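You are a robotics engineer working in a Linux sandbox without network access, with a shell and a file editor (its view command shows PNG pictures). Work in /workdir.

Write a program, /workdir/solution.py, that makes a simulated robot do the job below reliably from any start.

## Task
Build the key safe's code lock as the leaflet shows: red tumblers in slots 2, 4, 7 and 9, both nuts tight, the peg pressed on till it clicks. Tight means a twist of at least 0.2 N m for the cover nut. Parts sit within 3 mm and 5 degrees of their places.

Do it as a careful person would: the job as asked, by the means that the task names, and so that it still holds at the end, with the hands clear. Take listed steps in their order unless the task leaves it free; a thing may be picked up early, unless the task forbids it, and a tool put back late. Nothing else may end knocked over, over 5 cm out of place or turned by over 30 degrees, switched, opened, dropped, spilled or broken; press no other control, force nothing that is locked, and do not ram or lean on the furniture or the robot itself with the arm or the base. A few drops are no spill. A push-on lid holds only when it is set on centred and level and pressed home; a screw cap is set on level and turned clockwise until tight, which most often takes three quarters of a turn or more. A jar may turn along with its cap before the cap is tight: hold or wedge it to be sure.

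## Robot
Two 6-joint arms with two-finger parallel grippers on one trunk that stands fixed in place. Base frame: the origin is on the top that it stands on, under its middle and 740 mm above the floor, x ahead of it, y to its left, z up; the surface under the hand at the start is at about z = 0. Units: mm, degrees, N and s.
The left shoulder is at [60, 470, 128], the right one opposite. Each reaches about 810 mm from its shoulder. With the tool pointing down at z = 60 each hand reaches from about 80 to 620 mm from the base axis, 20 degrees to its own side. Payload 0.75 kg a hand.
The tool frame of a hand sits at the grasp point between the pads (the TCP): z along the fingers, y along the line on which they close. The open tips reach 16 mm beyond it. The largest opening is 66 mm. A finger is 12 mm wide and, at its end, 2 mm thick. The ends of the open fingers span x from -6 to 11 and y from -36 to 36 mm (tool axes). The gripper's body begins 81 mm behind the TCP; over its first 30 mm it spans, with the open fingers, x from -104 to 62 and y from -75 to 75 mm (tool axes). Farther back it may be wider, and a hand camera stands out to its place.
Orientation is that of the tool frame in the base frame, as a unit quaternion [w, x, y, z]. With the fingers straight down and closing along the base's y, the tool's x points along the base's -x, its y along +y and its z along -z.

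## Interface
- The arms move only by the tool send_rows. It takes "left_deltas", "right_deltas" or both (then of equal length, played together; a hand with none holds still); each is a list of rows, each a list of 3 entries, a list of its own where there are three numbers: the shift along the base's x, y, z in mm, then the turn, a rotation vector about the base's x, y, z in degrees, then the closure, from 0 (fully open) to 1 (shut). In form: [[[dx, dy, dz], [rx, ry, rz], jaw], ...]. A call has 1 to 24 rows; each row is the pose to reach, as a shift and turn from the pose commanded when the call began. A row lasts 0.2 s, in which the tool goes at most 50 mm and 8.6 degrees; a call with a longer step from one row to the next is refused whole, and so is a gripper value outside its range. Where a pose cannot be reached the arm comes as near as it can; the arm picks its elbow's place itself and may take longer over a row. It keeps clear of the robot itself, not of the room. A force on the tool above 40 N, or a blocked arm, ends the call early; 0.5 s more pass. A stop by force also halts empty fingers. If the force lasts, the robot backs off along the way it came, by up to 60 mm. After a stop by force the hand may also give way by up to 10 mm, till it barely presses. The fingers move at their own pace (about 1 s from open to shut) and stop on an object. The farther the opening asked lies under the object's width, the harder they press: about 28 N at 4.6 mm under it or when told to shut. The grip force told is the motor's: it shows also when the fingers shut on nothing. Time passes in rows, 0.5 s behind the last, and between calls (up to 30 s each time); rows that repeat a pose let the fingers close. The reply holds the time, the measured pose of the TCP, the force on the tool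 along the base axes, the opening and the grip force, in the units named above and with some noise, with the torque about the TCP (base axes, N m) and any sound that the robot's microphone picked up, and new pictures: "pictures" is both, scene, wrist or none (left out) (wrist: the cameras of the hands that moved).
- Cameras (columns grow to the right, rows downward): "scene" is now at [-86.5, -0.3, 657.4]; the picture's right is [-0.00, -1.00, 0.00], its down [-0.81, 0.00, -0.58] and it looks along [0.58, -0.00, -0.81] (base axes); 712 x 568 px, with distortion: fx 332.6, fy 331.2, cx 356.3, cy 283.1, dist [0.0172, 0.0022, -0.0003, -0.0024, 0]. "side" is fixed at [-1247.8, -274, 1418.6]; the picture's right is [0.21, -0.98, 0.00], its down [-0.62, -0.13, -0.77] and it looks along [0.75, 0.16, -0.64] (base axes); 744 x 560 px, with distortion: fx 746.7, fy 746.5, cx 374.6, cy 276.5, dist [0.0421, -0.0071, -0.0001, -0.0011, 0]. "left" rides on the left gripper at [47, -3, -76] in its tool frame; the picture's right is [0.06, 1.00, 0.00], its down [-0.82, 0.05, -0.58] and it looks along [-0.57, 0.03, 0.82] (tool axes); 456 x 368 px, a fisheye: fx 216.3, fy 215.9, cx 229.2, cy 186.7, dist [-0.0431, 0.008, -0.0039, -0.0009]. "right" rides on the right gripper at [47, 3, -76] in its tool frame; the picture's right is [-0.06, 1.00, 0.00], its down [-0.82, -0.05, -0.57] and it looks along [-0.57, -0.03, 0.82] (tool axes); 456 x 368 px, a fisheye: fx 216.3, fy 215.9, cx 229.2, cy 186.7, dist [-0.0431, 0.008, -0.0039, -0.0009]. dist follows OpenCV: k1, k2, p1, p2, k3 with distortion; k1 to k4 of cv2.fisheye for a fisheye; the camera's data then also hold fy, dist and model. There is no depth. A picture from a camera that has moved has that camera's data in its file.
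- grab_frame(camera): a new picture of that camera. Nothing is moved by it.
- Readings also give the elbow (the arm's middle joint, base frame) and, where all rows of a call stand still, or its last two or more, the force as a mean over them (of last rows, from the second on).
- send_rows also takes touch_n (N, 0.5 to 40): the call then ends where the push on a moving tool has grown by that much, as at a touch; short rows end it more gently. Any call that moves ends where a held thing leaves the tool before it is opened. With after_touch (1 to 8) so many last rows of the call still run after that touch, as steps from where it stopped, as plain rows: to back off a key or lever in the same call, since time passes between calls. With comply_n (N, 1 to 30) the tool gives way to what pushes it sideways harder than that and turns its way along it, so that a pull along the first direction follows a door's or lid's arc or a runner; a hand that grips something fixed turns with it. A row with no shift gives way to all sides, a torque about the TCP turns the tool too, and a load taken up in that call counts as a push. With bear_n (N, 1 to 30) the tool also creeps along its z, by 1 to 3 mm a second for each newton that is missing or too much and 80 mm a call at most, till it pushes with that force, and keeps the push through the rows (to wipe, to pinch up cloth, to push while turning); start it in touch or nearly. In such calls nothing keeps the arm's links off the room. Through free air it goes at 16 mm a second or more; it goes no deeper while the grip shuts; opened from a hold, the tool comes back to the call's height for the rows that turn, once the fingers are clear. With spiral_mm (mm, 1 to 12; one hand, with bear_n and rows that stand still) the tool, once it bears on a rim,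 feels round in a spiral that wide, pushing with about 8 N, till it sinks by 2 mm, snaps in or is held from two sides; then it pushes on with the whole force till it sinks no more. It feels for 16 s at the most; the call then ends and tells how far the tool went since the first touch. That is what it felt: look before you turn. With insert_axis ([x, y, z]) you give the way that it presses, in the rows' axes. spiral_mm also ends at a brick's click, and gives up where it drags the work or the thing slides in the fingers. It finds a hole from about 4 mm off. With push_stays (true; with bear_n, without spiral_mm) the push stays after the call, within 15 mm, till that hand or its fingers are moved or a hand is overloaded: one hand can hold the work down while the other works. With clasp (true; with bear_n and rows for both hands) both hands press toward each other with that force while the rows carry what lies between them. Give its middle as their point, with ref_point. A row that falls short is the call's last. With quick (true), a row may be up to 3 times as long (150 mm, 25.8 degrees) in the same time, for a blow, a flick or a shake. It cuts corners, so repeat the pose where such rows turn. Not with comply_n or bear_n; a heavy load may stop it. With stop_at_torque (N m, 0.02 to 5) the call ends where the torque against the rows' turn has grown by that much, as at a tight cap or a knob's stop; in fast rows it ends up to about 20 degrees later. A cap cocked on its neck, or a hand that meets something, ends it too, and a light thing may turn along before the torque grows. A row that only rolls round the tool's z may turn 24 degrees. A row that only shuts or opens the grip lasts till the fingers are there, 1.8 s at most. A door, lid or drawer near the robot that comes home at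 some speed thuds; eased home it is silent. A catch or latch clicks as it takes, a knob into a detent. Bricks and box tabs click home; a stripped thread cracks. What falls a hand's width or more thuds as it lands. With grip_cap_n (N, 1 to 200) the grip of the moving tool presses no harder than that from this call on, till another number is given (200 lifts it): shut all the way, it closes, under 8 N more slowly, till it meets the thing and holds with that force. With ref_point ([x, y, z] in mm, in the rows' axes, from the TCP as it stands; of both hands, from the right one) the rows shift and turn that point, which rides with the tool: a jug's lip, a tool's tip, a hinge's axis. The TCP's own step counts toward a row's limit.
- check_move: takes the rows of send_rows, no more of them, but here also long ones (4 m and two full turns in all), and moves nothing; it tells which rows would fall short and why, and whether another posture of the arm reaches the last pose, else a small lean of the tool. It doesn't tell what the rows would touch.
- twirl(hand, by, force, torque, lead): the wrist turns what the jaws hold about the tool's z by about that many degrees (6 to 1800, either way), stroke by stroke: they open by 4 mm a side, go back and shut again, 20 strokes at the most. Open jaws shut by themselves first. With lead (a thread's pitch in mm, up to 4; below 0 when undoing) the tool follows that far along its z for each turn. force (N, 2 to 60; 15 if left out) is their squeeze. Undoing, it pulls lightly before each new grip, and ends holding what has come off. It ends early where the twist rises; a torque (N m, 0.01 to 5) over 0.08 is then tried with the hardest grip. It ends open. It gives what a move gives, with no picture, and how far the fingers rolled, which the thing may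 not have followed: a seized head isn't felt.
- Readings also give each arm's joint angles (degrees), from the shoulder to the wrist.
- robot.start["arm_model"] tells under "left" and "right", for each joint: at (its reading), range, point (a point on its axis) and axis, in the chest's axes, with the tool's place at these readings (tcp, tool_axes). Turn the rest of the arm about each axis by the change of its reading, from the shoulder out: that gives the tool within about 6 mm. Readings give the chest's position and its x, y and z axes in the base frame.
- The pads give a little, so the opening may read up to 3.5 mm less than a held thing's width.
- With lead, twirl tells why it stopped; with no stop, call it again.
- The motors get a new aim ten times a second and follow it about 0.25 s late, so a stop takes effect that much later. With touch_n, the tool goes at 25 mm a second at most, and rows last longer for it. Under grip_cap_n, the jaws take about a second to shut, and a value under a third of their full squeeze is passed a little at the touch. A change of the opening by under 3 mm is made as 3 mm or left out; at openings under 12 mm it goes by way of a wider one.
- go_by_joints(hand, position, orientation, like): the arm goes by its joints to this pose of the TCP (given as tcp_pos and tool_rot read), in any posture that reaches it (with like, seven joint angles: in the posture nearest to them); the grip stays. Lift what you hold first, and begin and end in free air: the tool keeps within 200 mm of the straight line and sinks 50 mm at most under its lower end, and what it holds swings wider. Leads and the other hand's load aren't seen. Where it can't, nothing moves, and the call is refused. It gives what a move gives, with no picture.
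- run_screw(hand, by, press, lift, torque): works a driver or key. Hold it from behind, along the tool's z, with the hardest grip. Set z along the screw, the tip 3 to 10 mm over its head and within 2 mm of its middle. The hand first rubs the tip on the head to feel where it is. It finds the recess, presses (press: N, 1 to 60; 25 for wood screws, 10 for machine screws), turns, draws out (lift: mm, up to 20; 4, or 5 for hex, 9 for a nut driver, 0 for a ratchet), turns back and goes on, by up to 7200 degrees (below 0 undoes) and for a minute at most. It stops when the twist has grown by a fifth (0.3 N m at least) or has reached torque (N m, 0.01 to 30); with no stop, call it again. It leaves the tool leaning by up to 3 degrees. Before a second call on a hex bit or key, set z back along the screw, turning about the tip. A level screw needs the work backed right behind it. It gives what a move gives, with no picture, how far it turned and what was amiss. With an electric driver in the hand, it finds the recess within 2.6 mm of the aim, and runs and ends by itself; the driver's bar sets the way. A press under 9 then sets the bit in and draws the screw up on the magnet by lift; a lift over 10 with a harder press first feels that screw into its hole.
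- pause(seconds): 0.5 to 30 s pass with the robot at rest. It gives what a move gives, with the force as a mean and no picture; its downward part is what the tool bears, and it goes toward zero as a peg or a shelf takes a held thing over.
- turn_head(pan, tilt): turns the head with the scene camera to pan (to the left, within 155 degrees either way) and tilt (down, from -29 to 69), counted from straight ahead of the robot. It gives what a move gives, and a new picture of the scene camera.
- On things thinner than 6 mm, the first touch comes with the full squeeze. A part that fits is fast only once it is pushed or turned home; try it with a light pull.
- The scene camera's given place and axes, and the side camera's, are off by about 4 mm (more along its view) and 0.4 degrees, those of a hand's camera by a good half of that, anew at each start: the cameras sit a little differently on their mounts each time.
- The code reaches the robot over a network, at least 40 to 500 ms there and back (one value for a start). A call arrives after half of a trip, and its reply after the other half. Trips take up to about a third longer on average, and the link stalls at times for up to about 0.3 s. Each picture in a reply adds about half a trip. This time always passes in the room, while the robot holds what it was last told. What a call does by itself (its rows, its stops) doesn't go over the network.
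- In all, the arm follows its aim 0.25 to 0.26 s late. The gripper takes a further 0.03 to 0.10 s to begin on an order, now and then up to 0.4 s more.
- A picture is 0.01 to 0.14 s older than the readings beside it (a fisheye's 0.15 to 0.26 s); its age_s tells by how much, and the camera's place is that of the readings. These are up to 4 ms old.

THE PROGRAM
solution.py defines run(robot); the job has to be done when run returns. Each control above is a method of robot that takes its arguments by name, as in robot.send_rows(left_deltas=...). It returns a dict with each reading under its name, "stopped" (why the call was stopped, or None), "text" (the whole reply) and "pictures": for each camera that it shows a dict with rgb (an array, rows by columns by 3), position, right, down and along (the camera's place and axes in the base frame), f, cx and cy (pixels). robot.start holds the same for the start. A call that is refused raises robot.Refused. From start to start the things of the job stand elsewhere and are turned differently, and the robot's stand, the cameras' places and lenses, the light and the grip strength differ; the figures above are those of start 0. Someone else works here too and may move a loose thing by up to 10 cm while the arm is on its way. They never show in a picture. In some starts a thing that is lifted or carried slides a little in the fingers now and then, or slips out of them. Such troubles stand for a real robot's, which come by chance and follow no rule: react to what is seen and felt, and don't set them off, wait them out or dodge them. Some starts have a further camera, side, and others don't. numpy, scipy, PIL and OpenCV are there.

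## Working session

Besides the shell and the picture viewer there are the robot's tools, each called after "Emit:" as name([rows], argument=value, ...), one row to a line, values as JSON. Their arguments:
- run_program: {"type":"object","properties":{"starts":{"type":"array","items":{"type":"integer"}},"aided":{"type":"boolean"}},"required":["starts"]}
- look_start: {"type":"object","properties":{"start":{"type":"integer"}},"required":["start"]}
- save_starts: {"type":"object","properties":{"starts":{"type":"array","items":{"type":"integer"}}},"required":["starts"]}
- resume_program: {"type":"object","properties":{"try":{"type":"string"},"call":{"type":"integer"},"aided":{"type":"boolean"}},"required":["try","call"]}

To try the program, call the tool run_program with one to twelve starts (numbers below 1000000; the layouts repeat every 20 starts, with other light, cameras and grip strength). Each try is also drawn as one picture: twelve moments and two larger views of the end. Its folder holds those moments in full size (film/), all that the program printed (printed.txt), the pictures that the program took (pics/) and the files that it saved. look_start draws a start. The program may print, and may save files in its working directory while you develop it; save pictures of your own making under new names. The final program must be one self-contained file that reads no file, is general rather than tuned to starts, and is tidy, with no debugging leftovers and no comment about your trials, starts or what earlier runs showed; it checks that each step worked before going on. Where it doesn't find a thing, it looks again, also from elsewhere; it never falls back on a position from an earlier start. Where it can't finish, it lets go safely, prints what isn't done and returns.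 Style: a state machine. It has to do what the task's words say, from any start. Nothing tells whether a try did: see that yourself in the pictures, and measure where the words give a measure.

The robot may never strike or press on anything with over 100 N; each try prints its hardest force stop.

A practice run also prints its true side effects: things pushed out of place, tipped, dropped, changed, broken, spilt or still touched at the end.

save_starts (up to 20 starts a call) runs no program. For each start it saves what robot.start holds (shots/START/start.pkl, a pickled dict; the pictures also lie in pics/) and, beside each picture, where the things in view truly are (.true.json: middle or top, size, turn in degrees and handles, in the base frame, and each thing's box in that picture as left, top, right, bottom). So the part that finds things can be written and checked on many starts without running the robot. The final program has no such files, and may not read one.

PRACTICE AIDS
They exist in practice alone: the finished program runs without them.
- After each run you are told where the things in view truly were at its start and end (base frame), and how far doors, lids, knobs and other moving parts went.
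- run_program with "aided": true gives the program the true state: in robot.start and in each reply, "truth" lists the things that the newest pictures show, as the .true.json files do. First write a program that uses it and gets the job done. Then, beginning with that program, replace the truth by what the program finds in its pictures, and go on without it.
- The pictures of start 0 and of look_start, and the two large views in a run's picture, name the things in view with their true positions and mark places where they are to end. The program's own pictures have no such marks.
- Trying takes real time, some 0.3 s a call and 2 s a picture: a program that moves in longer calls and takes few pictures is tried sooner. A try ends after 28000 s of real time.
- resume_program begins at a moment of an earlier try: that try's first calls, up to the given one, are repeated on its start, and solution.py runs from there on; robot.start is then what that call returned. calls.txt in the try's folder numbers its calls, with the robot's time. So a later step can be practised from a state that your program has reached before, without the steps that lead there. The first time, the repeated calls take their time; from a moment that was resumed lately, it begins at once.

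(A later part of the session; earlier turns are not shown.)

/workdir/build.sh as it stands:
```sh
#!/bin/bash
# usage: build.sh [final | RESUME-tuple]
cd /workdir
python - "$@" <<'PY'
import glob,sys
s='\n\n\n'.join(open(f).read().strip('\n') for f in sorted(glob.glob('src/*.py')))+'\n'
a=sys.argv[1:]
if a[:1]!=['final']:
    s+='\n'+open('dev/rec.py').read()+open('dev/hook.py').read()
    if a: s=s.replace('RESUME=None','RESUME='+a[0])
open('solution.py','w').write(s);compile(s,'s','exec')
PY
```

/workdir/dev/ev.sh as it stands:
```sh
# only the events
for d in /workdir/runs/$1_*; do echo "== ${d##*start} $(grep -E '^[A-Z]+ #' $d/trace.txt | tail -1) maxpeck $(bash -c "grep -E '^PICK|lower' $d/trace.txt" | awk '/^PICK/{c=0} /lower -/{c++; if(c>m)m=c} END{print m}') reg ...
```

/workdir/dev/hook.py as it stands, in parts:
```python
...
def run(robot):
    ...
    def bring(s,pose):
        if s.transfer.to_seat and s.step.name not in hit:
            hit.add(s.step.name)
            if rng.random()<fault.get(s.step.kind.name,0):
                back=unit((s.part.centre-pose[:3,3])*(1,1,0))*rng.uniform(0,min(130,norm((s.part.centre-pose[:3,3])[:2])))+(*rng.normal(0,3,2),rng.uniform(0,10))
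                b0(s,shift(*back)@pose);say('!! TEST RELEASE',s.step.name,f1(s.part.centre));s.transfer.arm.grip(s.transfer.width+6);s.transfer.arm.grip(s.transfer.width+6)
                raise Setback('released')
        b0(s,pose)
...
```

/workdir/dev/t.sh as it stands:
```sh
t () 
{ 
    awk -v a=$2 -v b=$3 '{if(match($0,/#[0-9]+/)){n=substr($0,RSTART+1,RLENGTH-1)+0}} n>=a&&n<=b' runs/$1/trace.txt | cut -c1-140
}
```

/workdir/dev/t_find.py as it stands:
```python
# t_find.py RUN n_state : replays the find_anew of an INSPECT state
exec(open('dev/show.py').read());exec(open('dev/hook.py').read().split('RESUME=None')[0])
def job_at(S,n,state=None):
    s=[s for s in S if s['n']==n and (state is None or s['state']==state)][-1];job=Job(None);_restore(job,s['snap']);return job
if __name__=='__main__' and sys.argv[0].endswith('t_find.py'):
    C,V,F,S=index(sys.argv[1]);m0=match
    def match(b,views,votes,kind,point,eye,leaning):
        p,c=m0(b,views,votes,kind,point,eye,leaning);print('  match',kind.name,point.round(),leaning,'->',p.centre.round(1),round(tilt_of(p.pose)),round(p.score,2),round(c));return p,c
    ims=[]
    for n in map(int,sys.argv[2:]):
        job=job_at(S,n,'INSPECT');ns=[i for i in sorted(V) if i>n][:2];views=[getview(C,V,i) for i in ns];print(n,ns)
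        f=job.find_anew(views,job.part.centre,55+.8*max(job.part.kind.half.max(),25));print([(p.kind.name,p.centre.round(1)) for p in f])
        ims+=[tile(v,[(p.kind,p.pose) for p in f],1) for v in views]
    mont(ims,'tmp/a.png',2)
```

Emit:
resume_program(try="050_start104", call=65, aided=true)

```text
start 104: the program ran to its end; ended at 299 s after 84 calls; force stops 0; side effects: none; picture: runs/053_start104/film.png
truly, at the start (base frame, mm): lock slide middle [298.0, -10.0, 24.0], turned -95.0 degrees; return spring middle [358.0, -178.0, 25.0], turned -21.0 degrees; plain tumbler middle [297.0, 308.0, 26.0], turned -54.0 degrees; code tumbler middle [217.0, 154.0, 26.0], turned 136.0 degrees; plain tumbler middle [77.0, 31.0, 14.0], turned 20.0 degrees; code tumbler middle [93.0, 197.0, 26.0], turned 117.0 degrees; plain tumbler middle [354.0, 258.0, 26.0], turned 24.0 degrees; plain tumbler middle [100.0, 162.0, 26.0], turned 143.0 degrees; code tumbler middle [300.0, 276.0, 26.0], turned 13.0 degrees; plain tumbler middle [81.0, 103.0, 14.0], turned 171.0 degrees; code tumbler middle [131.0, 96.0, 26.0], turned 143.0 degrees; plain tumbler middle [274.0, 221.0, 26.0], turned -85.0 degrees; lock cover middle [175.0, -235.0, 33.0], turned -90.0 degrees; cover nut middle [338.0, -8.0, 19.0], turned 29.0 degrees; cover nut middle [253.0, -339.0, 19.0], turned 29.0 degrees; key peg middle [348.0, -225.0, 21.0], turned -57.0 degrees
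truly, at the end (base frame, mm): lock slide middle [205.0, 11.0, 36.0], turned -90.0 degrees; return spring middle [205.0, -55.0, 37.0], turned 15.0 degrees; plain tumbler middle [297.0, 308.0, 26.0], turned -54.0 degrees; code tumbler middle [233.0, -25.0, 38.0], turned -90.0 degrees; plain tumbler middle [77.0, 31.0, 14.0], turned 20.0 degrees; code tumbler middle [93.0, 197.0, 26.0], turned 117.0 degrees; plain tumbler middle [354.0, 258.0, 26.0], turned 24.0 degrees; plain tumbler middle [100.0, 162.0, 26.0], turned 143.0 degrees; code tumbler middle [300.0, 276.0, 26.0], turned 13.0 degrees; plain tumbler middle [81.0, 103.0, 14.0], turned 171.0 degrees; code tumbler middle [233.0, 25.0, 38.0], turned -90.0 degrees; plain tumbler middle [274.0, 221.0, 26.0], turned -85.0 degrees; lock cover middle [175.0, -235.0, 33.0], turned -90.0 degrees; cover nut middle [338.0, -8.0, 19.0], turned 29.0 degrees; cover nut middle [253.0, -339.0, 19.0], turned 29.0 degrees; key peg middle [346.0, -226.0, 21.0], turned -128.0 degrees
done 4 calls 149 attempts [2, 3, 9, 2, 0, 0, 0, 0, 0, 0, 0, 0, 0, 0, 0, 0]
```

Emit:
resume_program(try="050_start103", call=324, aided=true)

```text
start 103: the program ran to its end; ended at 740 s after 89 calls; force stops 0; side effects: none; picture: runs/054_start103/film.png
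truly, at the start (base frame, mm): lock slide middle [427.0, -22.0, 24.0], turned 51.0 degrees; return spring middle [393.0, -197.0, 25.0], turned -128.0 degrees; plain tumbler middle [341.0, 297.0, 26.0], turned 152.0 degrees; code tumbler middle [403.0, 380.0, 4.0], turned 7.0 degrees; plain tumbler middle [145.0, -62.0, 26.0], turned -93.0 degrees; code tumbler middle [169.0, 179.0, 26.0], turned 41.0 degrees; plain tumbler middle [323.0, 358.0, 14.0], turned 13.0 degrees; plain tumbler middle [122.0, 218.0, 4.0], turned -103.0 degrees; code tumbler middle [250.0, 216.0, 26.0], turned 58.0 degrees; plain tumbler middle [115.0, 14.0, 14.0], turned 159.0 degrees; code tumbler middle [154.0, 258.0, 26.0], turned 19.0 degrees; plain tumbler middle [252.0, 183.0, 26.0], turned -159.0 degrees; lock cover middle [225.0, -235.0, 33.0], turned -90.0 degrees; cover nut middle [410.0, -125.0, 19.0], turned -117.0 degrees; cover nut middle [381.0, -304.0, 19.0], turned 13.0 degrees; key peg middle [329.0, -360.0, 13.0], turned -103.0 degrees
truly, at the end (base frame, mm): lock slide middle [255.0, 11.0, 36.0], turned -90.0 degrees; return spring middle [255.0, -55.0, 37.0], turned -29.0 degrees; plain tumbler middle [227.0, 50.0, 38.0], turned -90.0 degrees; code tumbler middle [227.0, -26.0, 38.0], turned -90.0 degrees; plain tumbler middle [283.0, -50.0, 38.0], turned -90.0 degrees; code tumbler middle [284.0, 25.0, 38.0], turned 90.0 degrees; plain tumbler middle [283.0, 0.0, 38.0], turned -91.0 degrees; plain tumbler middle [122.0, 218.0, 4.0], turned -103.0 degrees; code tumbler middle [283.0, -25.0, 38.0], turned 90.0 degrees; plain tumbler middle [115.0, 14.0, 14.0], turned 159.0 degrees; code tumbler middle [227.0, 25.0, 38.0], turned 90.0 degrees; plain tumbler middle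 [283.0, 50.0, 38.0], turned -90.0 degrees; lock cover middle [225.0, -235.0, 33.0], turned -90.0 degrees; cover nut middle [410.0, -125.0, 19.0], turned -117.0 degrees; cover nut middle [381.0, -304.0, 19.0], turned 13.0 degrees; key peg middle [329.0, -360.0, 13.0], turned -103.0 degrees
done 10 calls 413 attempts [6, 4, 2, 2, 2, 5, 2, 5, 10, 2, 0, 0, 0, 0, 0, 0]
```

```bash
cd /workdir && for r in 051 052 053 054; do bash dev/ev.sh $r; done; . dev/t.sh; t 054_start103 324 395 | grep -v "reg \|load" | head -50
```

```text
== 100 CHECK #101 t228 [tumbler 2]  maxpeck 1 regNONE 0
 SEARCH#61
== 106 CHECK #124 t306 [tumbler 2]  maxpeck  regNONE 0
 SEARCH#88
== 104 CHECK #146 t289 [tumbler 4]  maxpeck 1 regNONE 0
== 103 CHECK #411 t736 [tumbler 6]  maxpeck  regNONE 0
 #329{the tumbler 5 does not sit right} #342{pick: the fingers do not get round the blue tumbler}
WAKE #324 t0 [slide] 
RECOVER #324 t0 [tumbler 5] 
CHECK #327 t576 [tumbler 5] 
  check #329 d[0.2 -0.5 -4.2 0.6 1 -2.2] s0.79 err[0.4 9.8 -8.2] tt90
!! the tumbler 5 does not sit right
  check #329 d[-1.5 -1.7 0 -10.1 10.1 1.1] s0.75 err[-1.1 8.1 -8.2] tt90
PLAN #329 t582 [tumbler 5] 
PICK #329 t582 [tumbler 5] left w8 o15 c4.4 tilt 10/10 seat pad[-3 0 7]
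  follow_part #331 d[0 0 0 0 0 -2.3] s0.64 err[-1.1 8.1 -8.2] tt90
  follow_part #332 d[0 -0.3 0 0 0 0.7] s0.44 err[-1.1 7.8 -8.1] tt90
  follow_part #334 d[0 0.2 0 0 0 -0.4] s0.35 err[-1.1 7.9 -8.1] tt90
  follow_part #336 d[0.1 -0.3 0 0 0 0.9] s0.40 err[-1 7.6 -8.1] tt90
  follow_part #338 d[-0.2 0 0 0 0 -0.1] s0.46 err[-1.2 7.7 -8.1] tt90
  follow_part #340 d[0.1 0 0 0 0 0.2] s0.46 err[-1.2 7.7 -8.1] tt90
  follow_part #342 d[0 0.3 0 0.1 0 -1.8] s0.51 err[-1.1 8 -8.1] tt90
!! pick: the fingers do not get round the blue tumbler
RECOVER #342 t602 [tumbler 5] 
SURVEY #344 t607 [tumbler 5] 
CHOOSE #345 t607 [tumbler 5] 
INSPECT #345 t607 [tumbler 5] blue tumbler [28.4 -61.2 41]
  found #347 blue tumbler [28.3 -60.2 41] t90 s0.90 err[0.3 -0.2 -1] tt90
PLAN #347 t614 [tumbler 5] 
PICK #347 t614 [tumbler 5] right w14 o21 c2.5 tilt 0/0 stage pad[0 2 0]
  follow_part #348 d[-0.2 0.1 0 0 -0.1 1.4] s0.96 err[0.1 -0.1 -1] tt90
  follow_part #349 d[-0.1 0.1 0.1 0 -0.2 -0.7] s0.94 err[0 -0.1 -0.9] tt90
SET_DOWN #351 t621 [tumbler 5] 
  lower + [0 0.5 -0.4] F[-6.0, -6.4, 4.9]
INSPECT #358 t630 [tumbler 5] blue tumbler [124.9 -59.1 12.9]
  found #360 nut [155 -125.6 18.3] t0 s0.84 err[0 -0.6 -0.7] tt0
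  found #360 blue tumbler [124.8 -60.3 16.1] t90 s0.93 err[-0.2 -0.3 0.1] tt90
PLAN #360 t635 [tumbler 5] 
PICK #360 t635 [tumbler 5] right w14 o28 c6.6 tilt 30/60 stage pad[0 3.5 0]
  follow_part #361 d[0.1 0.5 0 0 0 -0.1] s0.94 err[0 0.2 0.1] tt90
  follow_part #362 d[0 0.1 0 0 0 -0.4] s0.89 err[0 0.2 0.2] tt90
SET_DOWN #364 t646 [tumbler 5] 
  lower + [-1.1 0.7 -0.3] F[-7.3, -6.7, 5.3]
INSPECT #371 t658 [tumbler 5] blue tumbler [124.8 60.7 23]
  found #374 blue tumbler [123.3 61.9 25.8] t0 s0.94 err[0.3 -0.1 -0.2] tt0
PLAN #374 t669 [tumbler 5] 
PICK #374 t669 [tumbler 5] left w8 o22 c0.7 tilt 10/10 seat pad[0 0 7]
  follow_part #375 d[0.1 -0.3 0 -0.1 -0.1 0] s0.98 err[0.5 -0.5 -0.2] tt0
  follow_part #376 d[0 -0.1 0 -0.4 0.2 0.6] s0.97 err[0.5 -0.6 -0.1] tt0
SEAT #378 t678 [tumbler 5] 
  lower + [0.4 -0.2 5.7] F[2.3, -5.6, 1.0]
  lower + [0.6 -0.5 3] F[-0.5, 0.3, 3.5]
CHECK #388 t692 [tumbler 5] 
  check #391 d[0.2 0.1 -0.7 -0.3 0.5 0.7] s0.95 err[0.3 -0.1 -0.7] tt0
SURVEY #391 t704 [tumbler 6] 
CHOOSE #393 t707 [tumbler 6] 
INSPECT #393 t707 [tumbler 6] blue tumbler [86.1 296.8 25.9]
```

```bash
cd /workdir && echo 't>3800' > dev/stop.txt && echo "{'slide':0.4,'spring':0.5,'red tumbler':0.2,'blue tumbler':0.25,'cover':0.3,'nut':0.4,'peg':0.5}" > dev/fault.txt && ./build.sh
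```

```text
(no output)
```

Emit:
run_program(starts=[112,113,114,115,116,117,118,119,108,109], aided=true)

```text
start 112: the program ran to its end; ended at 1296 s after 663 calls; force stops 0; side effects: none; picture: runs/055_start112/film.png
truly, at the start (base frame, mm): lock slide middle [400.0, -44.0, 24.0], turned 53.0 degrees; return spring middle [396.0, 100.0, 25.0], turned 144.0 degrees; plain tumbler middle [388.0, 318.0, 26.0], turned 4.0 degrees; code tumbler middle [338.0, 282.0, 26.0], turned -19.0 degrees; plain tumbler middle [166.0, 56.0, 26.0], turned -27.0 degrees; code tumbler middle [165.0, 122.0, 26.0], turned 28.0 degrees; plain tumbler middle [250.0, 156.0, 26.0], turned 162.0 degrees; plain tumbler middle [120.0, 66.0, 14.0], turned 27.0 degrees; code tumbler middle [377.0, 236.0, 26.0], turned -51.0 degrees; plain tumbler middle [232.0, 383.0, 4.0], turned 12.0 degrees; code tumbler middle [174.0, -4.0, 26.0], turned 134.0 degrees; plain tumbler middle [251.0, 347.0, 26.0], turned -179.0 degrees; lock cover middle [225.0, -235.0, 33.0], turned -90.0 degrees; cover nut middle [432.0, -182.0, 19.0], turned 117.0 degrees; cover nut middle [307.0, -136.0, 19.0], turned -67.0 degrees; key peg middle [401.0, -276.0, 21.0], turned -12.0 degrees
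truly, at the end (base frame, mm): lock slide middle [255.0, 11.0, 36.0], turned 90.0 degrees; return spring middle [255.0, -56.0, 37.0], turned 127.0 degrees; plain tumbler middle [227.0, 0.0, 38.0], turned 90.0 degrees; code tumbler middle [227.0, -25.0, 38.0], turned 90.0 degrees; plain tumbler middle [283.0, -1.0, 38.0], turned -90.0 degrees; code tumbler middle [283.0, 25.0, 38.0], turned 90.0 degrees; plain tumbler middle [283.0, 50.0, 38.0], turned 90.0 degrees; plain tumbler middle [283.0, -50.0, 38.0], turned -90.0 degrees; code tumbler middle [227.0, 25.0, 38.0], turned -90.0 degrees; plain tumbler middle [227.0, -50.0, 38.0], turned -90.0 degrees; code tumbler middle [283.0, -25.0, 38.0], turned -90.0 degrees; plain tumbler middle [227.0, 50.0, 38.0], turned -91.0 degrees; lock cover middle [254.0, 0.0, 66.0], turned -90.0 degrees; cover nut middle [255.0, -83.0, 64.0], turned 175.0 degrees; cover nut middle [255.0, 83.0, 64.0], turned -143.0 degrees; key peg middle [255.0, 0.0, 85.0], turned 165.0 degrees
done 16 calls 663 attempts [6, 6, 5, 2, 5, 2, 5, 2, 2, 2, 2, 3, 2, 5, 5, 2]

start 113: the program ran to its end; ended at 1324 s after 732 calls; force stops 0; side effects: none; picture: runs/055_start113/film.png
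truly, at the start (base frame, mm): lock slide middle [401.0, -184.0, 24.0], turned -123.0 degrees; return spring middle [429.0, -2.0, 25.0], turned -89.0 degrees; plain tumbler middle [329.0, -17.0, 26.0], turned -178.0 degrees; code tumbler middle [325.0, 190.0, 26.0], turned 131.0 degrees; plain tumbler middle [111.0, 345.0, 7.0], turned 75.0 degrees; code tumbler middle [122.0, 252.0, 7.0], turned 90.0 degrees; plain tumbler middle [325.0, 279.0, 26.0], turned 83.0 degrees; plain tumbler middle [228.0, 122.0, 26.0], turned -70.0 degrees; code tumbler middle [379.0, 241.0, 26.0], turned 88.0 degrees; plain tumbler middle [176.0, 341.0, 26.0], turned 169.0 degrees; code tumbler middle [145.0, 180.0, 26.0], turned -21.0 degrees; plain tumbler middle [384.0, 332.0, 26.0], turned -91.0 degrees; lock cover middle [225.0, -235.0, 33.0], turned -90.0 degrees; cover nut middle [395.0, -71.0, 19.0], turned 64.0 degrees; cover nut middle [358.0, -321.0, 19.0], turned -145.0 degrees; key peg middle [369.0, -275.0, 21.0], turned -149.0 degrees
truly, at the end (base frame, mm): lock slide middle [254.0, 11.0, 36.0], turned -90.0 degrees; plain tumbler middle [282.0, -1.0, 38.0], turned -90.0 degrees; code tumbler middle [283.0, 25.0, 38.0], turned 90.0 degrees; plain tumbler middle [227.0, 0.0, 38.0], turned -90.0 degrees; code tumbler middle [227.0, -25.0, 38.0], turned -89.0 degrees; plain tumbler middle [282.0, -50.0, 38.0], turned 90.0 degrees; plain tumbler middle [283.0, 49.0, 38.0], turned 90.0 degrees; code tumbler middle [227.0, 25.0, 38.0], turned 89.0 degrees; plain tumbler middle [227.0, 50.0, 38.0], turned -89.0 degrees; code tumbler middle [283.0, -25.0, 38.0], turned 90.0 degrees; plain tumbler middle [227.0, -50.0, 38.0], turned -90.0 degrees; lock cover middle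 [255.0, 0.0, 66.0], turned -91.0 degrees; cover nut middle [255.0, 83.0, 64.0], turned 75.0 degrees; cover nut middle [255.0, -83.0, 64.0], turned -122.0 degrees; key peg middle [255.0, -1.0, 85.0], turned -13.0 degrees; letter box door of flat 7 middle [212.0, -596.0, 267.0], turned to 0.0 degrees (shut 0.0, open 88.0)
truly, parts that move: letter box door of flat 7 turns from 0 (shut) to 88 (open) degrees: 0 at the start, 0 to 0 on the way, 0 at the end
done 16 calls 732 attempts [5, 2, 2, 6, 2, 5, 5, 2, 5, 2, 2, 7, 2, 2, 2, 5]

start 114: the program ran to its end; ended at 1647 s after 730 calls; force stops 0; side effects: none; picture: runs/055_start114/film.png
truly, at the start (base frame, mm): lock slide middle [434.0, -48.0, 24.0], turned -121.0 degrees; return spring middle [379.0, 98.0, 25.0], turned 5.0 degrees; plain tumbler middle [354.0, 320.0, 26.0], turned -153.0 degrees; code tumbler middle [429.0, 244.0, 26.0], turned 12.0 degrees; plain tumbler middle [122.0, 254.0, 4.0], turned -178.0 degrees; code tumbler middle [155.0, 79.0, 26.0], turned 31.0 degrees; plain tumbler middle [387.0, 242.0, 26.0], turned 122.0 degrees; plain tumbler middle [237.0, 272.0, 26.0], turned -129.0 degrees; code tumbler middle [258.0, 312.0, 26.0], turned 17.0 degrees; plain tumbler middle [155.0, 146.0, 26.0], turned 136.0 degrees; code tumbler middle [119.0, 188.0, 4.0], turned 74.0 degrees; plain tumbler middle [407.0, 283.0, 26.0], turned -50.0 degrees; lock cover middle [225.0, -235.0, 33.0], turned -90.0 degrees; cover nut middle [380.0, -166.0, 19.0], turned 40.0 degrees; cover nut middle [337.0, -360.0, 9.0], turned -132.0 degrees; key peg middle [304.0, -195.0, 21.0], turned -168.0 degrees
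truly, at the end (base frame, mm): lock slide middle [255.0, 11.0, 36.0], turned -90.0 degrees; return spring middle [255.0, -56.0, 37.0], turned -92.0 degrees; plain tumbler middle [227.0, 0.0, 38.0], turned -91.0 degrees; code tumbler middle [283.0, -26.0, 38.0], turned 90.0 degrees; plain tumbler middle [227.0, -50.0, 38.0], turned 90.0 degrees; code tumbler middle [283.0, 24.0, 38.0], turned 90.0 degrees; plain tumbler middle [283.0, 0.0, 38.0], turned 91.0 degrees; plain tumbler middle [283.0, -50.0, 38.0], turned -90.0 degrees; code tumbler middle [227.0, 25.0, 38.0], turned 90.0 degrees; plain tumbler middle [283.0, 50.0, 38.0], turned -90.0 degrees; code tumbler middle [226.0, -26.0, 38.0], turned -91.0 degrees; plain tumbler middle [227.0, 50.0, 38.0], turned 90.0 degrees; lock cover middle [255.0, -1.0, 66.0], turned -90.0 degrees; cover nut middle [255.0, 83.0, 64.0], turned 61.0 degrees; cover nut middle [255.0, -83.0, 64.0], turned 9.0 degrees; key peg middle [255.0, -1.0, 85.0], turned 137.0 degrees
done 16 calls 730 attempts [2, 5, 2, 2, 2, 5, 2, 2, 2, 5, 2, 11, 5, 5, 2, 6]

start 115: the program ran to its end; ended at 1528 s after 765 calls; force stops 0; side effects: none; picture: runs/055_start115/film.png
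truly, at the start (base frame, mm): lock slide middle [430.0, 50.0, 24.0], turned 149.0 degrees; return spring middle [481.0, 115.0, 25.0], turned -63.0 degrees; plain tumbler middle [396.0, 334.0, 26.0], turned -23.0 degrees; code tumbler middle [390.0, 303.0, 16.0], turned -177.0 degrees; plain tumbler middle [208.0, -40.0, 26.0], turned -29.0 degrees; code tumbler middle [234.0, 317.0, 26.0], turned 41.0 degrees; plain tumbler middle [375.0, 161.0, 26.0], turned -94.0 degrees; plain tumbler middle [222.0, 217.0, 26.0], turned 165.0 degrees; code tumbler middle [393.0, 244.0, 26.0], turned -141.0 degrees; plain tumbler middle [291.0, 167.0, 26.0], turned -121.0 degrees; code tumbler middle [214.0, 65.0, 26.0], turned -106.0 degrees; plain tumbler middle [304.0, 289.0, 26.0], turned -29.0 degrees; lock cover middle [275.0, -235.0, 33.0], turned -90.0 degrees; cover nut middle [423.0, -152.0, 19.0], turned -147.0 degrees; cover nut middle [482.0, -299.0, 19.0], turned -76.0 degrees; key peg middle [418.0, -378.0, 9.0], turned 140.0 degrees
truly, at the end (base frame, mm): lock cover middle [305.0, -1.0, 66.0], turned -90.0 degrees; cover nut middle [305.0, 83.0, 64.0], turned 76.0 degrees; cover nut middle [305.0, -83.0, 64.0], turned -37.0 degrees; key peg middle [305.0, -2.0, 85.0], turned 8.0 degrees; letter box door of flat 7 middle [262.0, -596.0, 267.0], turned to 0.0 degrees (shut 0.0, open 88.0); letter flap of flat 7 middle [262.0, -596.0, 300.0], turned to -0.0 degrees (shut 0.0, open 80.0); letter box door of flat 5 middle [262.0, -596.0, 392.0], turned to 0.0 degrees (shut 0.0, open 88.0); letter box lock of flat 7 middle [162.0, -610.0, 250.0], turned to 0.0 degrees (shut 0.0, open 90.0); letter box door of flat 8 middle [-8.0, -596.0, 267.0], turned to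 0.0 degrees (shut 0.0, open 88.0)
truly, parts that move: letter box door of flat 7 turns from 0 (shut) to 88 (open) degrees: 0 at the start, 0 to 0 on the way, 0 at the end; letter box door of flat 5 turns from 0 (shut) to 88 (open) degrees: 0 at the start, 0 to 0 on the way, 0 at the end; letter box door of flat 8 turns from 0 (shut) to 88 (open) degrees: 0 at the start, 0 to 0 on the way, 0 at the end; letter box door of flat 6 turns from 0 (shut) to 88 (open) degrees: 0 at the start, 0 to 0 on the way, 0 at the end; letter flap of flat 5 turns from 0 (shut) to 80 (open) degrees: -0 at the start, -0 to -0 on the way, -0 at the end; letter flap of flat 7 turns from 0 (shut) to 80 (open) degrees: -0 at the start, -0 to -0 on the way, -0 at the end; letter box lock of flat 7 turns from 0 (shut) to 90 (open) degrees: 0 at the start, 0 to 0 on the way, 0 at the end; letter flap of flat 8 turns from 0 (shut) to 80 (open) degrees: -0 at the start, -0 to -0 on the way, -0 at the end
done 16 calls 765 attempts [2, 4, 2, 2, 5, 2, 5, 2, 4, 2, 3, 2, 5, 5, 5, 8]

start 116: the program ran to its end; ended at 1389 s after 578 calls; force stops 0; side effects: none; picture: runs/055_start116/film.png
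truly, at the start (base frame, mm): lock slide middle [474.0, -32.0, 24.0], turned 171.0 degrees; return spring middle [489.0, 203.0, 25.0], turned 67.0 degrees; plain tumbler middle [312.0, 182.0, 26.0], turned 39.0 degrees; code tumbler middle [388.0, 266.0, 26.0], turned 162.0 degrees; plain tumbler middle [174.0, 307.0, 14.0], turned -77.0 degrees; code tumbler middle [171.0, 123.0, 14.0], turned 124.0 degrees; plain tumbler middle [321.0, 263.0, 26.0], turned 101.0 degrees; plain tumbler middle [176.0, 348.0, 14.0], turned -10.0 degrees; code tumbler middle [438.0, 267.0, 26.0], turned 13.0 degrees; plain tumbler middle [164.0, 41.0, 4.0], turned 169.0 degrees; code tumbler middle [285.0, 261.0, 26.0], turned 2.0 degrees; plain tumbler middle [466.0, 255.0, 26.0], turned 1.0 degrees; lock cover middle [275.0, -235.0, 33.0], turned -90.0 degrees; cover nut middle [428.0, -136.0, 19.0], turned -84.0 degrees; cover nut middle [476.0, -227.0, 19.0], turned -19.0 degrees; key peg middle [418.0, -267.0, 21.0], turned 90.0 degrees
truly, at the end (base frame, mm): lock slide middle [305.0, 11.0, 36.0], turned 90.0 degrees; return spring middle [305.0, -55.0, 37.0], turned 41.0 degrees; plain tumbler middle [333.0, 50.0, 38.0], turned 90.0 degrees; code tumbler middle [277.0, 25.0, 38.0], turned -90.0 degrees; plain tumbler middle [277.0, 50.0, 38.0], turned -89.0 degrees; code tumbler middle [333.0, 25.0, 38.0], turned -90.0 degrees; plain tumbler middle [333.0, 0.0, 38.0], turned -90.0 degrees; plain tumbler middle [277.0, -50.0, 38.0], turned -90.0 degrees; code tumbler middle [278.0, -25.0, 38.0], turned 90.0 degrees; plain tumbler middle [277.0, -1.0, 38.0], turned 90.0 degrees; code tumbler middle [333.0, -25.0, 38.0], turned 90.0 degrees; plain tumbler middle [333.0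, -50.0, 38.0], turned -90.0 degrees; lock cover middle [242.0, -7.0, 51.0], turned -90.0 degrees; cover nut middle [428.0, -136.0, 19.0], turned -84.0 degrees; cover nut middle [476.0, -227.0, 19.0], turned -19.0 degrees; key peg middle [416.0, -267.0, 21.0], turned 160.0 degrees
done 12 calls 578 attempts [5, 4, 2, 2, 2, 2, 2, 5, 2, 4, 3, 8, 121, 0, 0, 0]

start 117: the program ran to its end; ended at 1800 s after 847 calls; force stops 0; side effects: none; picture: runs/055_start117/film.png
truly, at the start (base frame, mm): lock slide middle [377.0, 159.0, 24.0], turned 142.0 degrees; return spring middle [473.0, 10.0, 7.0], turned -90.0 degrees; plain tumbler middle [328.0, 27.0, 26.0], turned 49.0 degrees; code tumbler middle [380.0, 371.0, 4.0], turned -98.0 degrees; plain tumbler middle [116.0, 59.0, 14.0], turned -46.0 degrees; code tumbler middle [132.0, 140.0, 14.0], turned -104.0 degrees; plain tumbler middle [268.0, 348.0, 26.0], turned 23.0 degrees; plain tumbler middle [117.0, -40.0, 4.0], turned -171.0 degrees; code tumbler middle [290.0, 371.0, 4.0], turned 168.0 degrees; plain tumbler middle [112.0, 166.0, 14.0], turned -63.0 degrees; code tumbler middle [111.0, 211.0, 4.0], turned -160.0 degrees; plain tumbler middle [402.0, 271.0, 26.0], turned 124.0 degrees; lock cover middle [225.0, -235.0, 33.0], turned -90.0 degrees; cover nut middle [370.0, -151.0, 19.0], turned -100.0 degrees; cover nut middle [434.0, -318.0, 19.0], turned -91.0 degrees; key peg middle [404.0, -233.0, 21.0], turned 58.0 degrees
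truly, at the end (base frame, mm): lock slide middle [255.0, 10.0, 36.0], turned 90.0 degrees; return spring middle [255.0, -55.0, 37.0], turned -138.0 degrees; plain tumbler middle [283.0, 50.0, 38.0], turned 91.0 degrees; code tumbler middle [227.0, 25.0, 38.0], turned -91.0 degrees; plain tumbler middle [283.0, -50.0, 38.0], turned -90.0 degrees; code tumbler middle [283.0, 24.0, 38.0], turned -90.0 degrees; plain tumbler middle [282.0, 0.0, 38.0], turned 90.0 degrees; plain tumbler middle [226.0, 0.0, 38.0], turned -90.0 degrees; code tumbler middle [226.0, -25.0, 38.0], turned 90.0 degrees; plain tumbler middle [226.0, 49.0, 38.0], turned 90.0 degrees; code tumbler middle [283.0, -26.0, 38.0], turned -90.0 degrees; plain tumbler middle [226.0, -50.0, 38.0], turned -90.0 degrees; lock cover middle [254.0, 0.0, 66.0], turned -90.0 degrees; cover nut middle [255.0, 83.0, 64.0], turned -74.0 degrees; cover nut middle [254.0, -83.0, 64.0], turned -69.0 degrees; key peg middle [254.0, 0.0, 85.0], turned -79.0 degrees
done 16 calls 847 attempts [2, 20, 4, 3, 9, 2, 2, 2, 2, 2, 4, 6, 5, 2, 2, 5]

start 118: the program ran to its end; ended at 1611 s after 669 calls; force stops 0; side effects: none; picture: runs/055_start118/film.png
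truly, at the start (base frame, mm): lock slide middle [353.0, 184.0, 24.0], turned -43.0 degrees; return spring middle [424.0, 59.0, 7.0], turned 88.0 degrees; plain tumbler middle [202.0, 287.0, 26.0], turned 156.0 degrees; code tumbler middle [361.0, 260.0, 26.0], turned 178.0 degrees; plain tumbler middle [70.0, -24.0, 14.0], turned 148.0 degrees; code tumbler middle [198.0, 215.0, 16.0], turned -5.0 degrees; plain tumbler middle [290.0, 259.0, 26.0], turned 51.0 degrees; plain tumbler middle [93.0, 164.0, 26.0], turned -75.0 degrees; code tumbler middle [335.0, 320.0, 26.0], turned 160.0 degrees; plain tumbler middle [120.0, 247.0, 26.0], turned 79.0 degrees; code tumbler middle [177.0, 349.0, 26.0], turned -157.0 degrees; plain tumbler middle [226.0, 146.0, 26.0], turned -49.0 degrees; lock cover middle [175.0, -235.0, 33.0], turned -90.0 degrees; cover nut middle [432.0, -51.0, 14.0], turned -100.0 degrees; cover nut middle [382.0, -294.0, 19.0], turned -122.0 degrees; key peg middle [374.0, -253.0, 21.0], turned -141.0 degrees
truly, at the end (base frame, mm): lock slide middle [205.0, 11.0, 36.0], turned -90.0 degrees; return spring middle [205.0, -55.0, 37.0], turned -26.0 degrees; plain tumbler middle [177.0, -50.0, 38.0], turned -90.0 degrees; code tumbler middle [234.0, 25.0, 38.0], turned -90.0 degrees; plain tumbler middle [233.0, 0.0, 38.0], turned -90.0 degrees; code tumbler middle [177.0, -25.0, 38.0], turned 90.0 degrees; plain tumbler middle [177.0, 0.0, 38.0], turned 90.0 degrees; plain tumbler middle [233.0, -50.0, 38.0], turned 90.0 degrees; code tumbler middle [233.0, -26.0, 38.0], turned -90.0 degrees; plain tumbler middle [178.0, 50.0, 38.0], turned 90.0 degrees; code tumbler middle [177.0, 25.0, 38.0], turned -88.0 degrees; plain tumbler middle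 [233.0, 49.0, 38.0], turned -90.0 degrees; lock cover middle [205.0, -1.0, 66.0], turned -90.0 degrees; cover nut middle [205.0, 83.0, 64.0], turned 80.0 degrees; cover nut middle [205.0, -83.0, 64.0], turned -120.0 degrees; key peg middle [205.0, -1.0, 85.0], turned 23.0 degrees
done 16 calls 669 attempts [2, 5, 2, 2, 2, 7, 5, 2, 2, 2, 2, 2, 2, 7, 2, 7]

start 119: the program ran to its end; ended at 1482 s after 665 calls; force stops 0; side effects: none; picture: runs/055_start119/film.png
truly, at the start (base frame, mm): lock slide middle [373.0, 84.0, 24.0], turned -109.0 degrees; return spring middle [437.0, -93.0, 25.0], turned 47.0 degrees; plain tumbler middle [314.0, 340.0, 26.0], turned 154.0 degrees; code tumbler middle [252.0, 142.0, 26.0], turned -99.0 degrees; plain tumbler middle [243.0, 307.0, 26.0], turned 155.0 degrees; code tumbler middle [121.0, 281.0, 14.0], turned 92.0 degrees; plain tumbler middle [354.0, 290.0, 26.0], turned -126.0 degrees; plain tumbler middle [172.0, -28.0, 26.0], turned 27.0 degrees; code tumbler middle [258.0, 219.0, 26.0], turned 102.0 degrees; plain tumbler middle [111.0, 73.0, 7.0], turned 89.0 degrees; code tumbler middle [243.0, 335.0, 26.0], turned 4.0 degrees; plain tumbler middle [255.0, 261.0, 26.0], turned -68.0 degrees; lock cover middle [225.0, -235.0, 33.0], turned -90.0 degrees; cover nut middle [404.0, -142.0, 19.0], turned -61.0 degrees; cover nut middle [326.0, -344.0, 19.0], turned 63.0 degrees; key peg middle [392.0, -227.0, 21.0], turned -133.0 degrees
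truly, at the end (base frame, mm): plain tumbler middle [227.0, 0.0, 38.0], turned -90.0 degrees; plain tumbler middle [227.0, 49.0, 38.0], turned 90.0 degrees; code tumbler middle [227.0, 25.0, 38.0], turned 90.0 degrees; plain tumbler middle [227.0, -50.0, 38.0], turned -90.0 degrees; code tumbler middle [227.0, -25.0, 38.0], turned 89.0 degrees; lock cover middle [256.0, 0.0, 66.0], turned -90.0 degrees; cover nut middle [255.0, 83.0, 64.0], turned -36.0 degrees; cover nut middle [255.0, -83.0, 64.0], turned -73.0 degrees; key peg middle [256.0, -1.0, 85.0], turned 159.0 degrees; letter box door of flat 7 middle [212.0, -596.0, 267.0], turned to 0.0 degrees (shut 0.0, open 88.0)
truly, parts that move: letter box door of flat 7 turns from 0 (shut) to 88 (open) degrees: 0 at the start, 0 to 0 on the way, 0 at the end; letter flap of flat 7 turns from 0 (shut) to 80 (open) degrees: -0 at the start, -0 to -0 on the way, -0 at the end; letter box door of flat 5 turns from 0 (shut) to 88 (open) degrees: 0 at the start, 0 to 0 on the way, 0 at the end; letter box lock of flat 7 turns from 0 (shut) to 90 (open) degrees: 0 at the start, 0 to 0 on the way, 0 at the end; letter flap of flat 5 turns from 0 (shut) to 80 (open) degrees: -0 at the start, -0 to -0 on the way, -0 at the end; letter box lock of flat 5 turns from 0 (shut) to 90 (open) degrees: 0 at the start, 0 to 0 on the way, 0 at the end
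done 16 calls 665 attempts [2, 3, 2, 4, 3, 2, 6, 2, 9, 6, 2, 2, 2, 2, 5, 2]

start 108: the program ran to its end; ended at 1275 s after 663 calls; force stops 0; side effects: none; picture: runs/055_start108/film.png
truly, at the start (base frame, mm): lock slide middle [359.0, 209.0, 24.0], turned -139.0 degrees; return spring middle [409.0, -56.0, 25.0], turned 144.0 degrees; plain tumbler middle [396.0, 273.0, 26.0], turned 23.0 degrees; code tumbler middle [281.0, 370.0, 4.0], turned 63.0 degrees; plain tumbler middle [166.0, 217.0, 26.0], turned -105.0 degrees; code tumbler middle [130.0, 198.0, 14.0], turned 155.0 degrees; plain tumbler middle [324.0, 145.0, 26.0], turned 0.0 degrees; plain tumbler middle [112.0, -64.0, 14.0], turned 116.0 degrees; code tumbler middle [300.0, 150.0, 26.0], turned -90.0 degrees; plain tumbler middle [124.0, 141.0, 14.0], turned -75.0 degrees; code tumbler middle [179.0, 340.0, 26.0], turned 9.0 degrees; plain tumbler middle [357.0, 371.0, 7.0], turned 4.0 degrees; lock cover middle [225.0, -235.0, 33.0], turned -90.0 degrees; cover nut middle [355.0, -216.0, 19.0], turned -101.0 degrees; cover nut middle [308.0, -288.0, 19.0], turned -45.0 degrees; key peg middle [350.0, -328.0, 21.0], turned 143.0 degrees
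truly, at the end (base frame, mm): lock slide middle [252.0, 13.0, 36.0], turned 88.0 degrees; return spring middle [250.0, -53.0, 37.0], turned -134.0 degrees; plain tumbler middle [224.0, 3.0, 38.0], turned 87.0 degrees; code tumbler middle [223.0, -22.0, 38.0], turned 88.0 degrees; plain tumbler middle [226.0, 53.0, 38.0], turned 88.0 degrees; code tumbler middle [281.0, 25.0, 38.0], turned -92.0 degrees; plain tumbler middle [282.0, 50.0, 38.0], turned 88.0 degrees; plain tumbler middle [280.0, 0.0, 38.0], turned 87.0 degrees; code tumbler middle [278.0, -25.0, 38.0], turned -92.0 degrees; plain tumbler middle [278.0, -49.0, 38.0], turned 87.0 degrees; code tumbler middle [225.0, 27.0, 38.0], turned 88.0 degrees; plain tumbler middle [222.0, -47.0, 38.0], turned -94.0 degrees; lock cover middle [253.0, 1.0, 66.0], turned -92.0 degrees; cover nut middle [248.0, -81.0, 64.0], turned -98.0 degrees; cover nut middle [255.0, 85.0, 64.0], turned -21.0 degrees; key peg middle [253.0, 1.0, 84.0], turned 138.0 degrees
done 16 calls 663 attempts [2, 4, 6, 2, 2, 2, 2, 2, 2, 5, 2, 4, 6, 2, 2, 2]

start 109: the program ran to its end; ended at 1601 s after 736 calls; force stops 0; side effects: none; picture: runs/055_start109/film.png
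truly, at the start (base frame, mm): lock slide middle [395.0, -164.0, 24.0], turned -35.0 degrees; return spring middle [390.0, 191.0, 25.0], turned -68.0 degrees; plain tumbler middle [290.0, 338.0, 26.0], turned -39.0 degrees; code tumbler middle [431.0, 222.0, 26.0], turned 83.0 degrees; plain tumbler middle [249.0, 144.0, 26.0], turned -28.0 degrees; code tumbler middle [120.0, 275.0, 14.0], turned -102.0 degrees; plain tumbler middle [263.0, 257.0, 26.0], turned 76.0 degrees; plain tumbler middle [115.0, 97.0, 4.0], turned -175.0 degrees; code tumbler middle [389.0, 349.0, 26.0], turned 59.0 degrees; plain tumbler middle [248.0, 198.0, 26.0], turned -174.0 degrees; code tumbler middle [207.0, 372.0, 4.0], turned -20.0 degrees; plain tumbler middle [337.0, 251.0, 26.0], turned -46.0 degrees; lock cover middle [225.0, -235.0, 33.0], turned -90.0 degrees; cover nut middle [343.0, 116.0, 19.0], turned 167.0 degrees; cover nut middle [330.0, -348.0, 19.0], turned -90.0 degrees; key peg middle [388.0, -278.0, 21.0], turned 148.0 degrees
truly, at the end (base frame, mm): lock slide middle [255.0, 11.0, 36.0], turned 90.0 degrees; return spring middle [255.0, -55.0, 37.0], turned -93.0 degrees; plain tumbler middle [227.0, 1.0, 38.0], turned -90.0 degrees; code tumbler middle [283.0, 25.0, 38.0], turned 90.0 degrees; plain tumbler middle [283.0, 50.0, 38.0], turned 90.0 degrees; code tumbler middle [283.0, -24.0, 38.0], turned -90.0 degrees; plain tumbler middle [227.0, 51.0, 38.0], turned -90.0 degrees; plain tumbler middle [227.0, -50.0, 38.0], turned -90.0 degrees; plain tumbler middle [283.0, 0.0, 38.0], turned -90.0 degrees; code tumbler middle [227.0, -24.0, 38.0], turned 89.0 degrees; lock cover middle [255.0, 1.0, 66.0], turned -90.0 degrees; cover nut middle [255.0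, 83.0, 64.0], turned -164.0 degrees; cover nut middle [255.0, -83.0, 64.0], turned -4.0 degrees; key peg middle [255.0, 0.0, 85.0], turned 134.0 degrees; letter box door of flat 7 middle [212.0, -596.0, 267.0], turned to 0.0 degrees (shut 0.0, open 88.0)
truly, parts that move: letter box door of flat 7 turns from 0 (shut) to 88 (open) degrees: 0 at the start, 0 to 0 on the way, 0 at the end; letter flap of flat 7 turns from 0 (shut) to 80 (open) degrees: -0 at the start, -0 to -0 on the way, -0 at the end
done 16 calls 736 attempts [2, 2, 2, 2, 2, 12, 2, 2, 2, 5, 2, 3, 2, 8, 5, 7]
```

```bash
cd /workdir; echo '{}' > dev/fault.txt; bash dev/ev.sh 055 | sed 's/ #[0-9]*{seat: released}//g; s/TEST RELEASE/REL/g' | cut -c1-700
```

```text
== 108 FINISH #662 t1272 []  maxpeck 13 regNONE 12
 #82{REL tumbler 2 [-1.5 61.5 79.2]} #274{REL tumbler 6 [-75.4 176.7 74.4]} #378{seat: the tumbler 0 does not go in} #417{REL cover [-8.5 -76 106.9]}
== 109 FINISH #735 t1597 []  maxpeck 1 regNONE 1
 #134{pick: the fingers do not get round the red tumbler} #163{pick: the fingers do not get round the red tumbler} #186{REL tumbler 9 [-10.7 -29.7 83.8]} #286{REL tumbler 6 [-12.7 143.6 73.6]} #406{REL left nut [59.1 105.2 99.4]} #546{tighten: the nut is not tight yet} #594{REL right nut [34.5 -191.6 101.4]} #697{REL peg [29.2 -59.8 122.4]} SEARCH#706
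== 112 FINISH #662 t1292 []  maxpeck 5 regNONE 11
 #17{REL slide [98.3 -28.8 66.2]} #75{REL spring [70.1 21.9 81.9]} #113{REL tumbler 2 [-63 1.3 80.6]} #180{REL tumbler 7 [25.8 111.8 75.4]} #247{REL tumbler 1 [5.7 128.7 78.8]} #428{REL left nut [21.4 -6 109.1]} #537{REL right nut [105 -140.8 110.1]}
== 113 FINISH #731 t1321 []  maxpeck 2 regNONE 8
 #19{REL slide [10.6 -11.8 73]} #104{REL tumbler 4 [27.9 -26.6 81.4]} #111{the tumbler 4 does not sit right} #190{REL tumbler 9 [-45.5 2.1 81.1]} #233{REL tumbler 1 [66.8 -8.8 81.2]} #295{REL tumbler 5 [32.1 -39.6 78.2]} #373{REL tumbler 0 [13.6 53.7 84.4]} #385{seat: no room for the hand} #692{REL peg [5.5 -17.4 120.6]}
== 114 FINISH #729 t1643 []  maxpeck 6 regNONE 8
 #39{REL spring [39.3 -7.2 78.5]} #134{REL tumbler 9 [-37.2 -5.8 76.4]} #247{REL tumbler 6 [44.2 143.5 81.1]} #324{REL tumbler 0 [-3 -52 74.5]} #344{pick: the fingers do not get round the blue tumbler} #427{REL cover [-8.9 -108.2 112.2]} #464{REL left nut [6.3 74.1 110.1]} #681{REL peg [-5.3 1.8 125.7]}
== 115 FINISH #764 t1525 []  maxpeck 6 regNONE 14
 #60{seat: the spring does not go in} #154{REL tumbler 7 [-27.3 37.8 77]} #217{REL tumbler 1 [28.5 72.7 77.8]} #283{seat: something is in the way of the blue tumbler} #415{REL cover [-3.7 -52.5 111.7]} #454{REL left nut [-5.2 84.6 113.2]} #553{REL right nut [43.9 -132 101.4]} SEARCH#646 #713{REL peg [16.4 -33 122.1]} SEARCH#722
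== 116 FINISH #578 t1389 [cover]  maxpeck 7 regNONE 12
 #19{REL slide [112.7 -23.6 72.7]} #192{REL tumbler 3 [19.7 122.6 77.3]} #334{REL tumbler 0 [-51.5 42.8 83.8]} SEARCH#349 #413{REL cover [-3.9 -7.6 110.1]} #421{plan: no room to take the cover} #425{plan: no room to take the cover} #429{plan: no room to take the cover} #433{plan: no room to take the cover} #437{plan: no room to take the cover} #441{plan: no room to take the cover} #445{plan: no room to take the cover} #449{plan: no room to take the cover} #453{plan: no room to take the cover} #457{plan: no room to take the cover} #461{plan: no room to take the cover} #465{plan: no room to take the cover} #469{plan: no room to take the cover} #473{plan: no room to take the cover} #477{plan: n
== 117 FINISH #846 t1796 []  maxpeck 6 regNONE 11
 SEARCH#80 #120{REL spring [81.9 -59.9 74.3]} #249{REL tumbler 7 [29 -5.1 74.5]} #493{REL tumbler 0 [29.9 51.6 79.9]} #539{REL cover [-6.6 -57.8 106.1]} #802{REL peg [52.1 -84.4 126.6]}
== 118 FINISH #668 t1606 []  maxpeck 3 regNONE 4
 #159{REL tumbler 9 [-19.8 61.5 84.8]} #226{REL tumbler 1 [24.4 129.5 76.8]} #414{pick: the nut is not where it was} #628{REL peg [43.4 -63 122.7]} SEARCH#638
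== 119 FINISH #664 t1479 []  maxpeck 5 regNONE 10
 #80{REL tumbler 4 [18.9 76.2 73.2]} #180{REL tumbler 1 [-68.2 -14.5 76.7]} #294{REL tumbler 5 [40.3 -36.7 79.7]} #338{REL tumbler 6 [-23.4 128.3 79.7]} #534{REL right nut [13.6 -115.1 100.4]}
```

```bash
cd /workdir && n=$(grep -n "TEST RELEASE cover" runs/055_start116/trace.txt | cut -d: -f1); sed -n "$((n-4)),$((n+45))p" runs/055_start116/trace.txt | cut -c1-130
```

```text
  follow_part #410 d[-0.1 -0.1 0.2 0.1 0 0.1] s0.77 err[-0.7 -1.5 -0.5] tt0
  load #412 h[-2.2 0.1 -1.9 -0.2 1.2 -0.2] s0.90/0.90 o43.5 seat[-30.2 -236.9 -3] err[-0.1 0 0] tt0
SEAT #412 t843 [cover] 
  load #413 h[-2 0 -1.3 0.5 0.3 0] s0.91/0.91 o43.5 seat[-3.9 -7.5 43.1] err[0.1 -0.6 -0.9] tt1
!! TEST RELEASE cover [-3.9 -7.6 110.1]
!! seat: released
RECOVER #415 t848 [cover] 
SURVEY #418 t854 [cover] 
CHOOSE #419 t854 [cover] 
INSPECT #419 t854 [cover] cover [-47.3 -6.8 31]
  found #421 cover [-45.5 -7.6 25.4] t1 s0.81 err[17.5 -0.6 -25.6] tt41
PLAN #421 t862 [cover] 
!! plan: no room to take the cover
RECOVER #421 t862 [cover] 
SURVEY #422 t867 [cover] 
CHOOSE #423 t867 [cover] 
INSPECT #423 t867 [cover] cover [-45.5 -7.6 25.4]
  found #425 cover [-45.4 -7.6 25.5] t1 s0.81 err[17.6 -0.6 -25.5] tt41
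PLAN #425 t875 [cover] 
!! plan: no room to take the cover
RECOVER #425 t875 [cover] 
SURVEY #426 t880 [cover] 
CHOOSE #427 t880 [cover] 
INSPECT #427 t880 [cover] cover [-45.4 -7.6 25.5]
  found #429 cover [-45.4 -7.7 25.2] t1 s0.80 err[17.6 -0.7 -25.8] tt41
PLAN #429 t888 [cover] 
!! plan: no room to take the cover
RECOVER #429 t888 [cover] 
SURVEY #430 t893 [cover] 
CHOOSE #431 t893 [cover] 
INSPECT #431 t893 [cover] cover [-45.4 -7.7 25.2]
  found #433 cover [-45.5 -7 25.6] t2 s0.81 err[17.5 0 -25.4] tt41
PLAN #433 t901 [cover] 
!! plan: no room to take the cover
RECOVER #433 t901 [cover] 
SURVEY #434 t906 [cover] 
CHOOSE #435 t906 [cover] 
INSPECT #435 t906 [cover] cover [-45.5 -7 25.6]
  found #437 cover [-45.4 -7.8 25.5] t1 s0.80 err[17.6 -0.8 -25.5] tt41
PLAN #437 t914 [cover] 
!! plan: no room to take the cover
RECOVER #437 t914 [cover] 
SURVEY #438 t919 [cover] 
CHOOSE #439 t919 [cover] 
INSPECT #439 t919 [cover] cover [-45.4 -7.8 25.5]
  found #441 cover [-45.5 -7.7 25.4] t1 s0.80 err[17.5 -0.7 -25.6] tt41
PLAN #441 t927 [cover] 
!! plan: no room to take the cover
RECOVER #441 t927 [cover] 
SURVEY #442 t932 [cover] 
```

```bash
cd /workdir && python dev/t_find.py 055/116 419; cat dev/t_cover.py
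```

```text
419 [420, 421]
  match cover [-47 -31 47] False -> [-45.5 -7.6 25.4] 1 0.81 9121
[('cover', array([-45.5, -7.6, 25.4]))]
# cover candidates in the head views and close views of recorded runs
exec(open('dev/t_find.py').read())
import multiprocessing as mp;cv2.setNumThreads(1)
def one(r):
    C,V,F,S=index(r);out=[]
    sv=[s for s in S if s['state']=='SURVEY' and not s['snap']['steps'][12][1]]
    for s in sv[:1]+sv[5:6]+[s for s in sv if s['snap']['steps'][11][1]][:2]:
        job=job_at(S,s['n'],'SURVEY');ns=[i for i in C if i>s['n'] and 'scene' in (C[i][2].get('pictures') or {})]
        if not ns: continue
        v=View(unpack(C[min(ns)][2]['pictures']['scene']));v.pose=job.head;add_cues(v)
        job.bench.parts=[p for p in job.bench.parts if p.seated];find_parts(job.bench,[v],job.on_table,[COVER])
        out.append(' '.join(f'{p.centre.round()}y{untwist(p.pose)[5]:.0f} s{p.score:.2f}' for p in job.bench.parts if p.kind is COVER))
    for s in [s for s in S if s['state']=='INSPECT' and s['snap']['parts'][s['snap']['part']]['kind']=='cover'][:1]:
        job=job_at(S,s['n'],'INSPECT');views=[getview(C,V,i) for i in [i for i in sorted(V) if i>s['n']][:2]];t0=time.time()
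        out.append('close '+' '.join(f'{p.centre.round()} t{tilt_of(p.pose):.0f} s{p.score:.2f}' for p in job.find_anew(views,job.part.centre,133) if p.kind is COVER)+f' {time.time()-t0:.0f}s')
    return r+' '+' | '.join(out)
R=[d[5:].replace('_start','/') for a in sys.argv[1:] for d in sorted(glob.glob(f'runs/{a}*'))]
for l in mp.Pool(2).imap(one,R): print(l)
```

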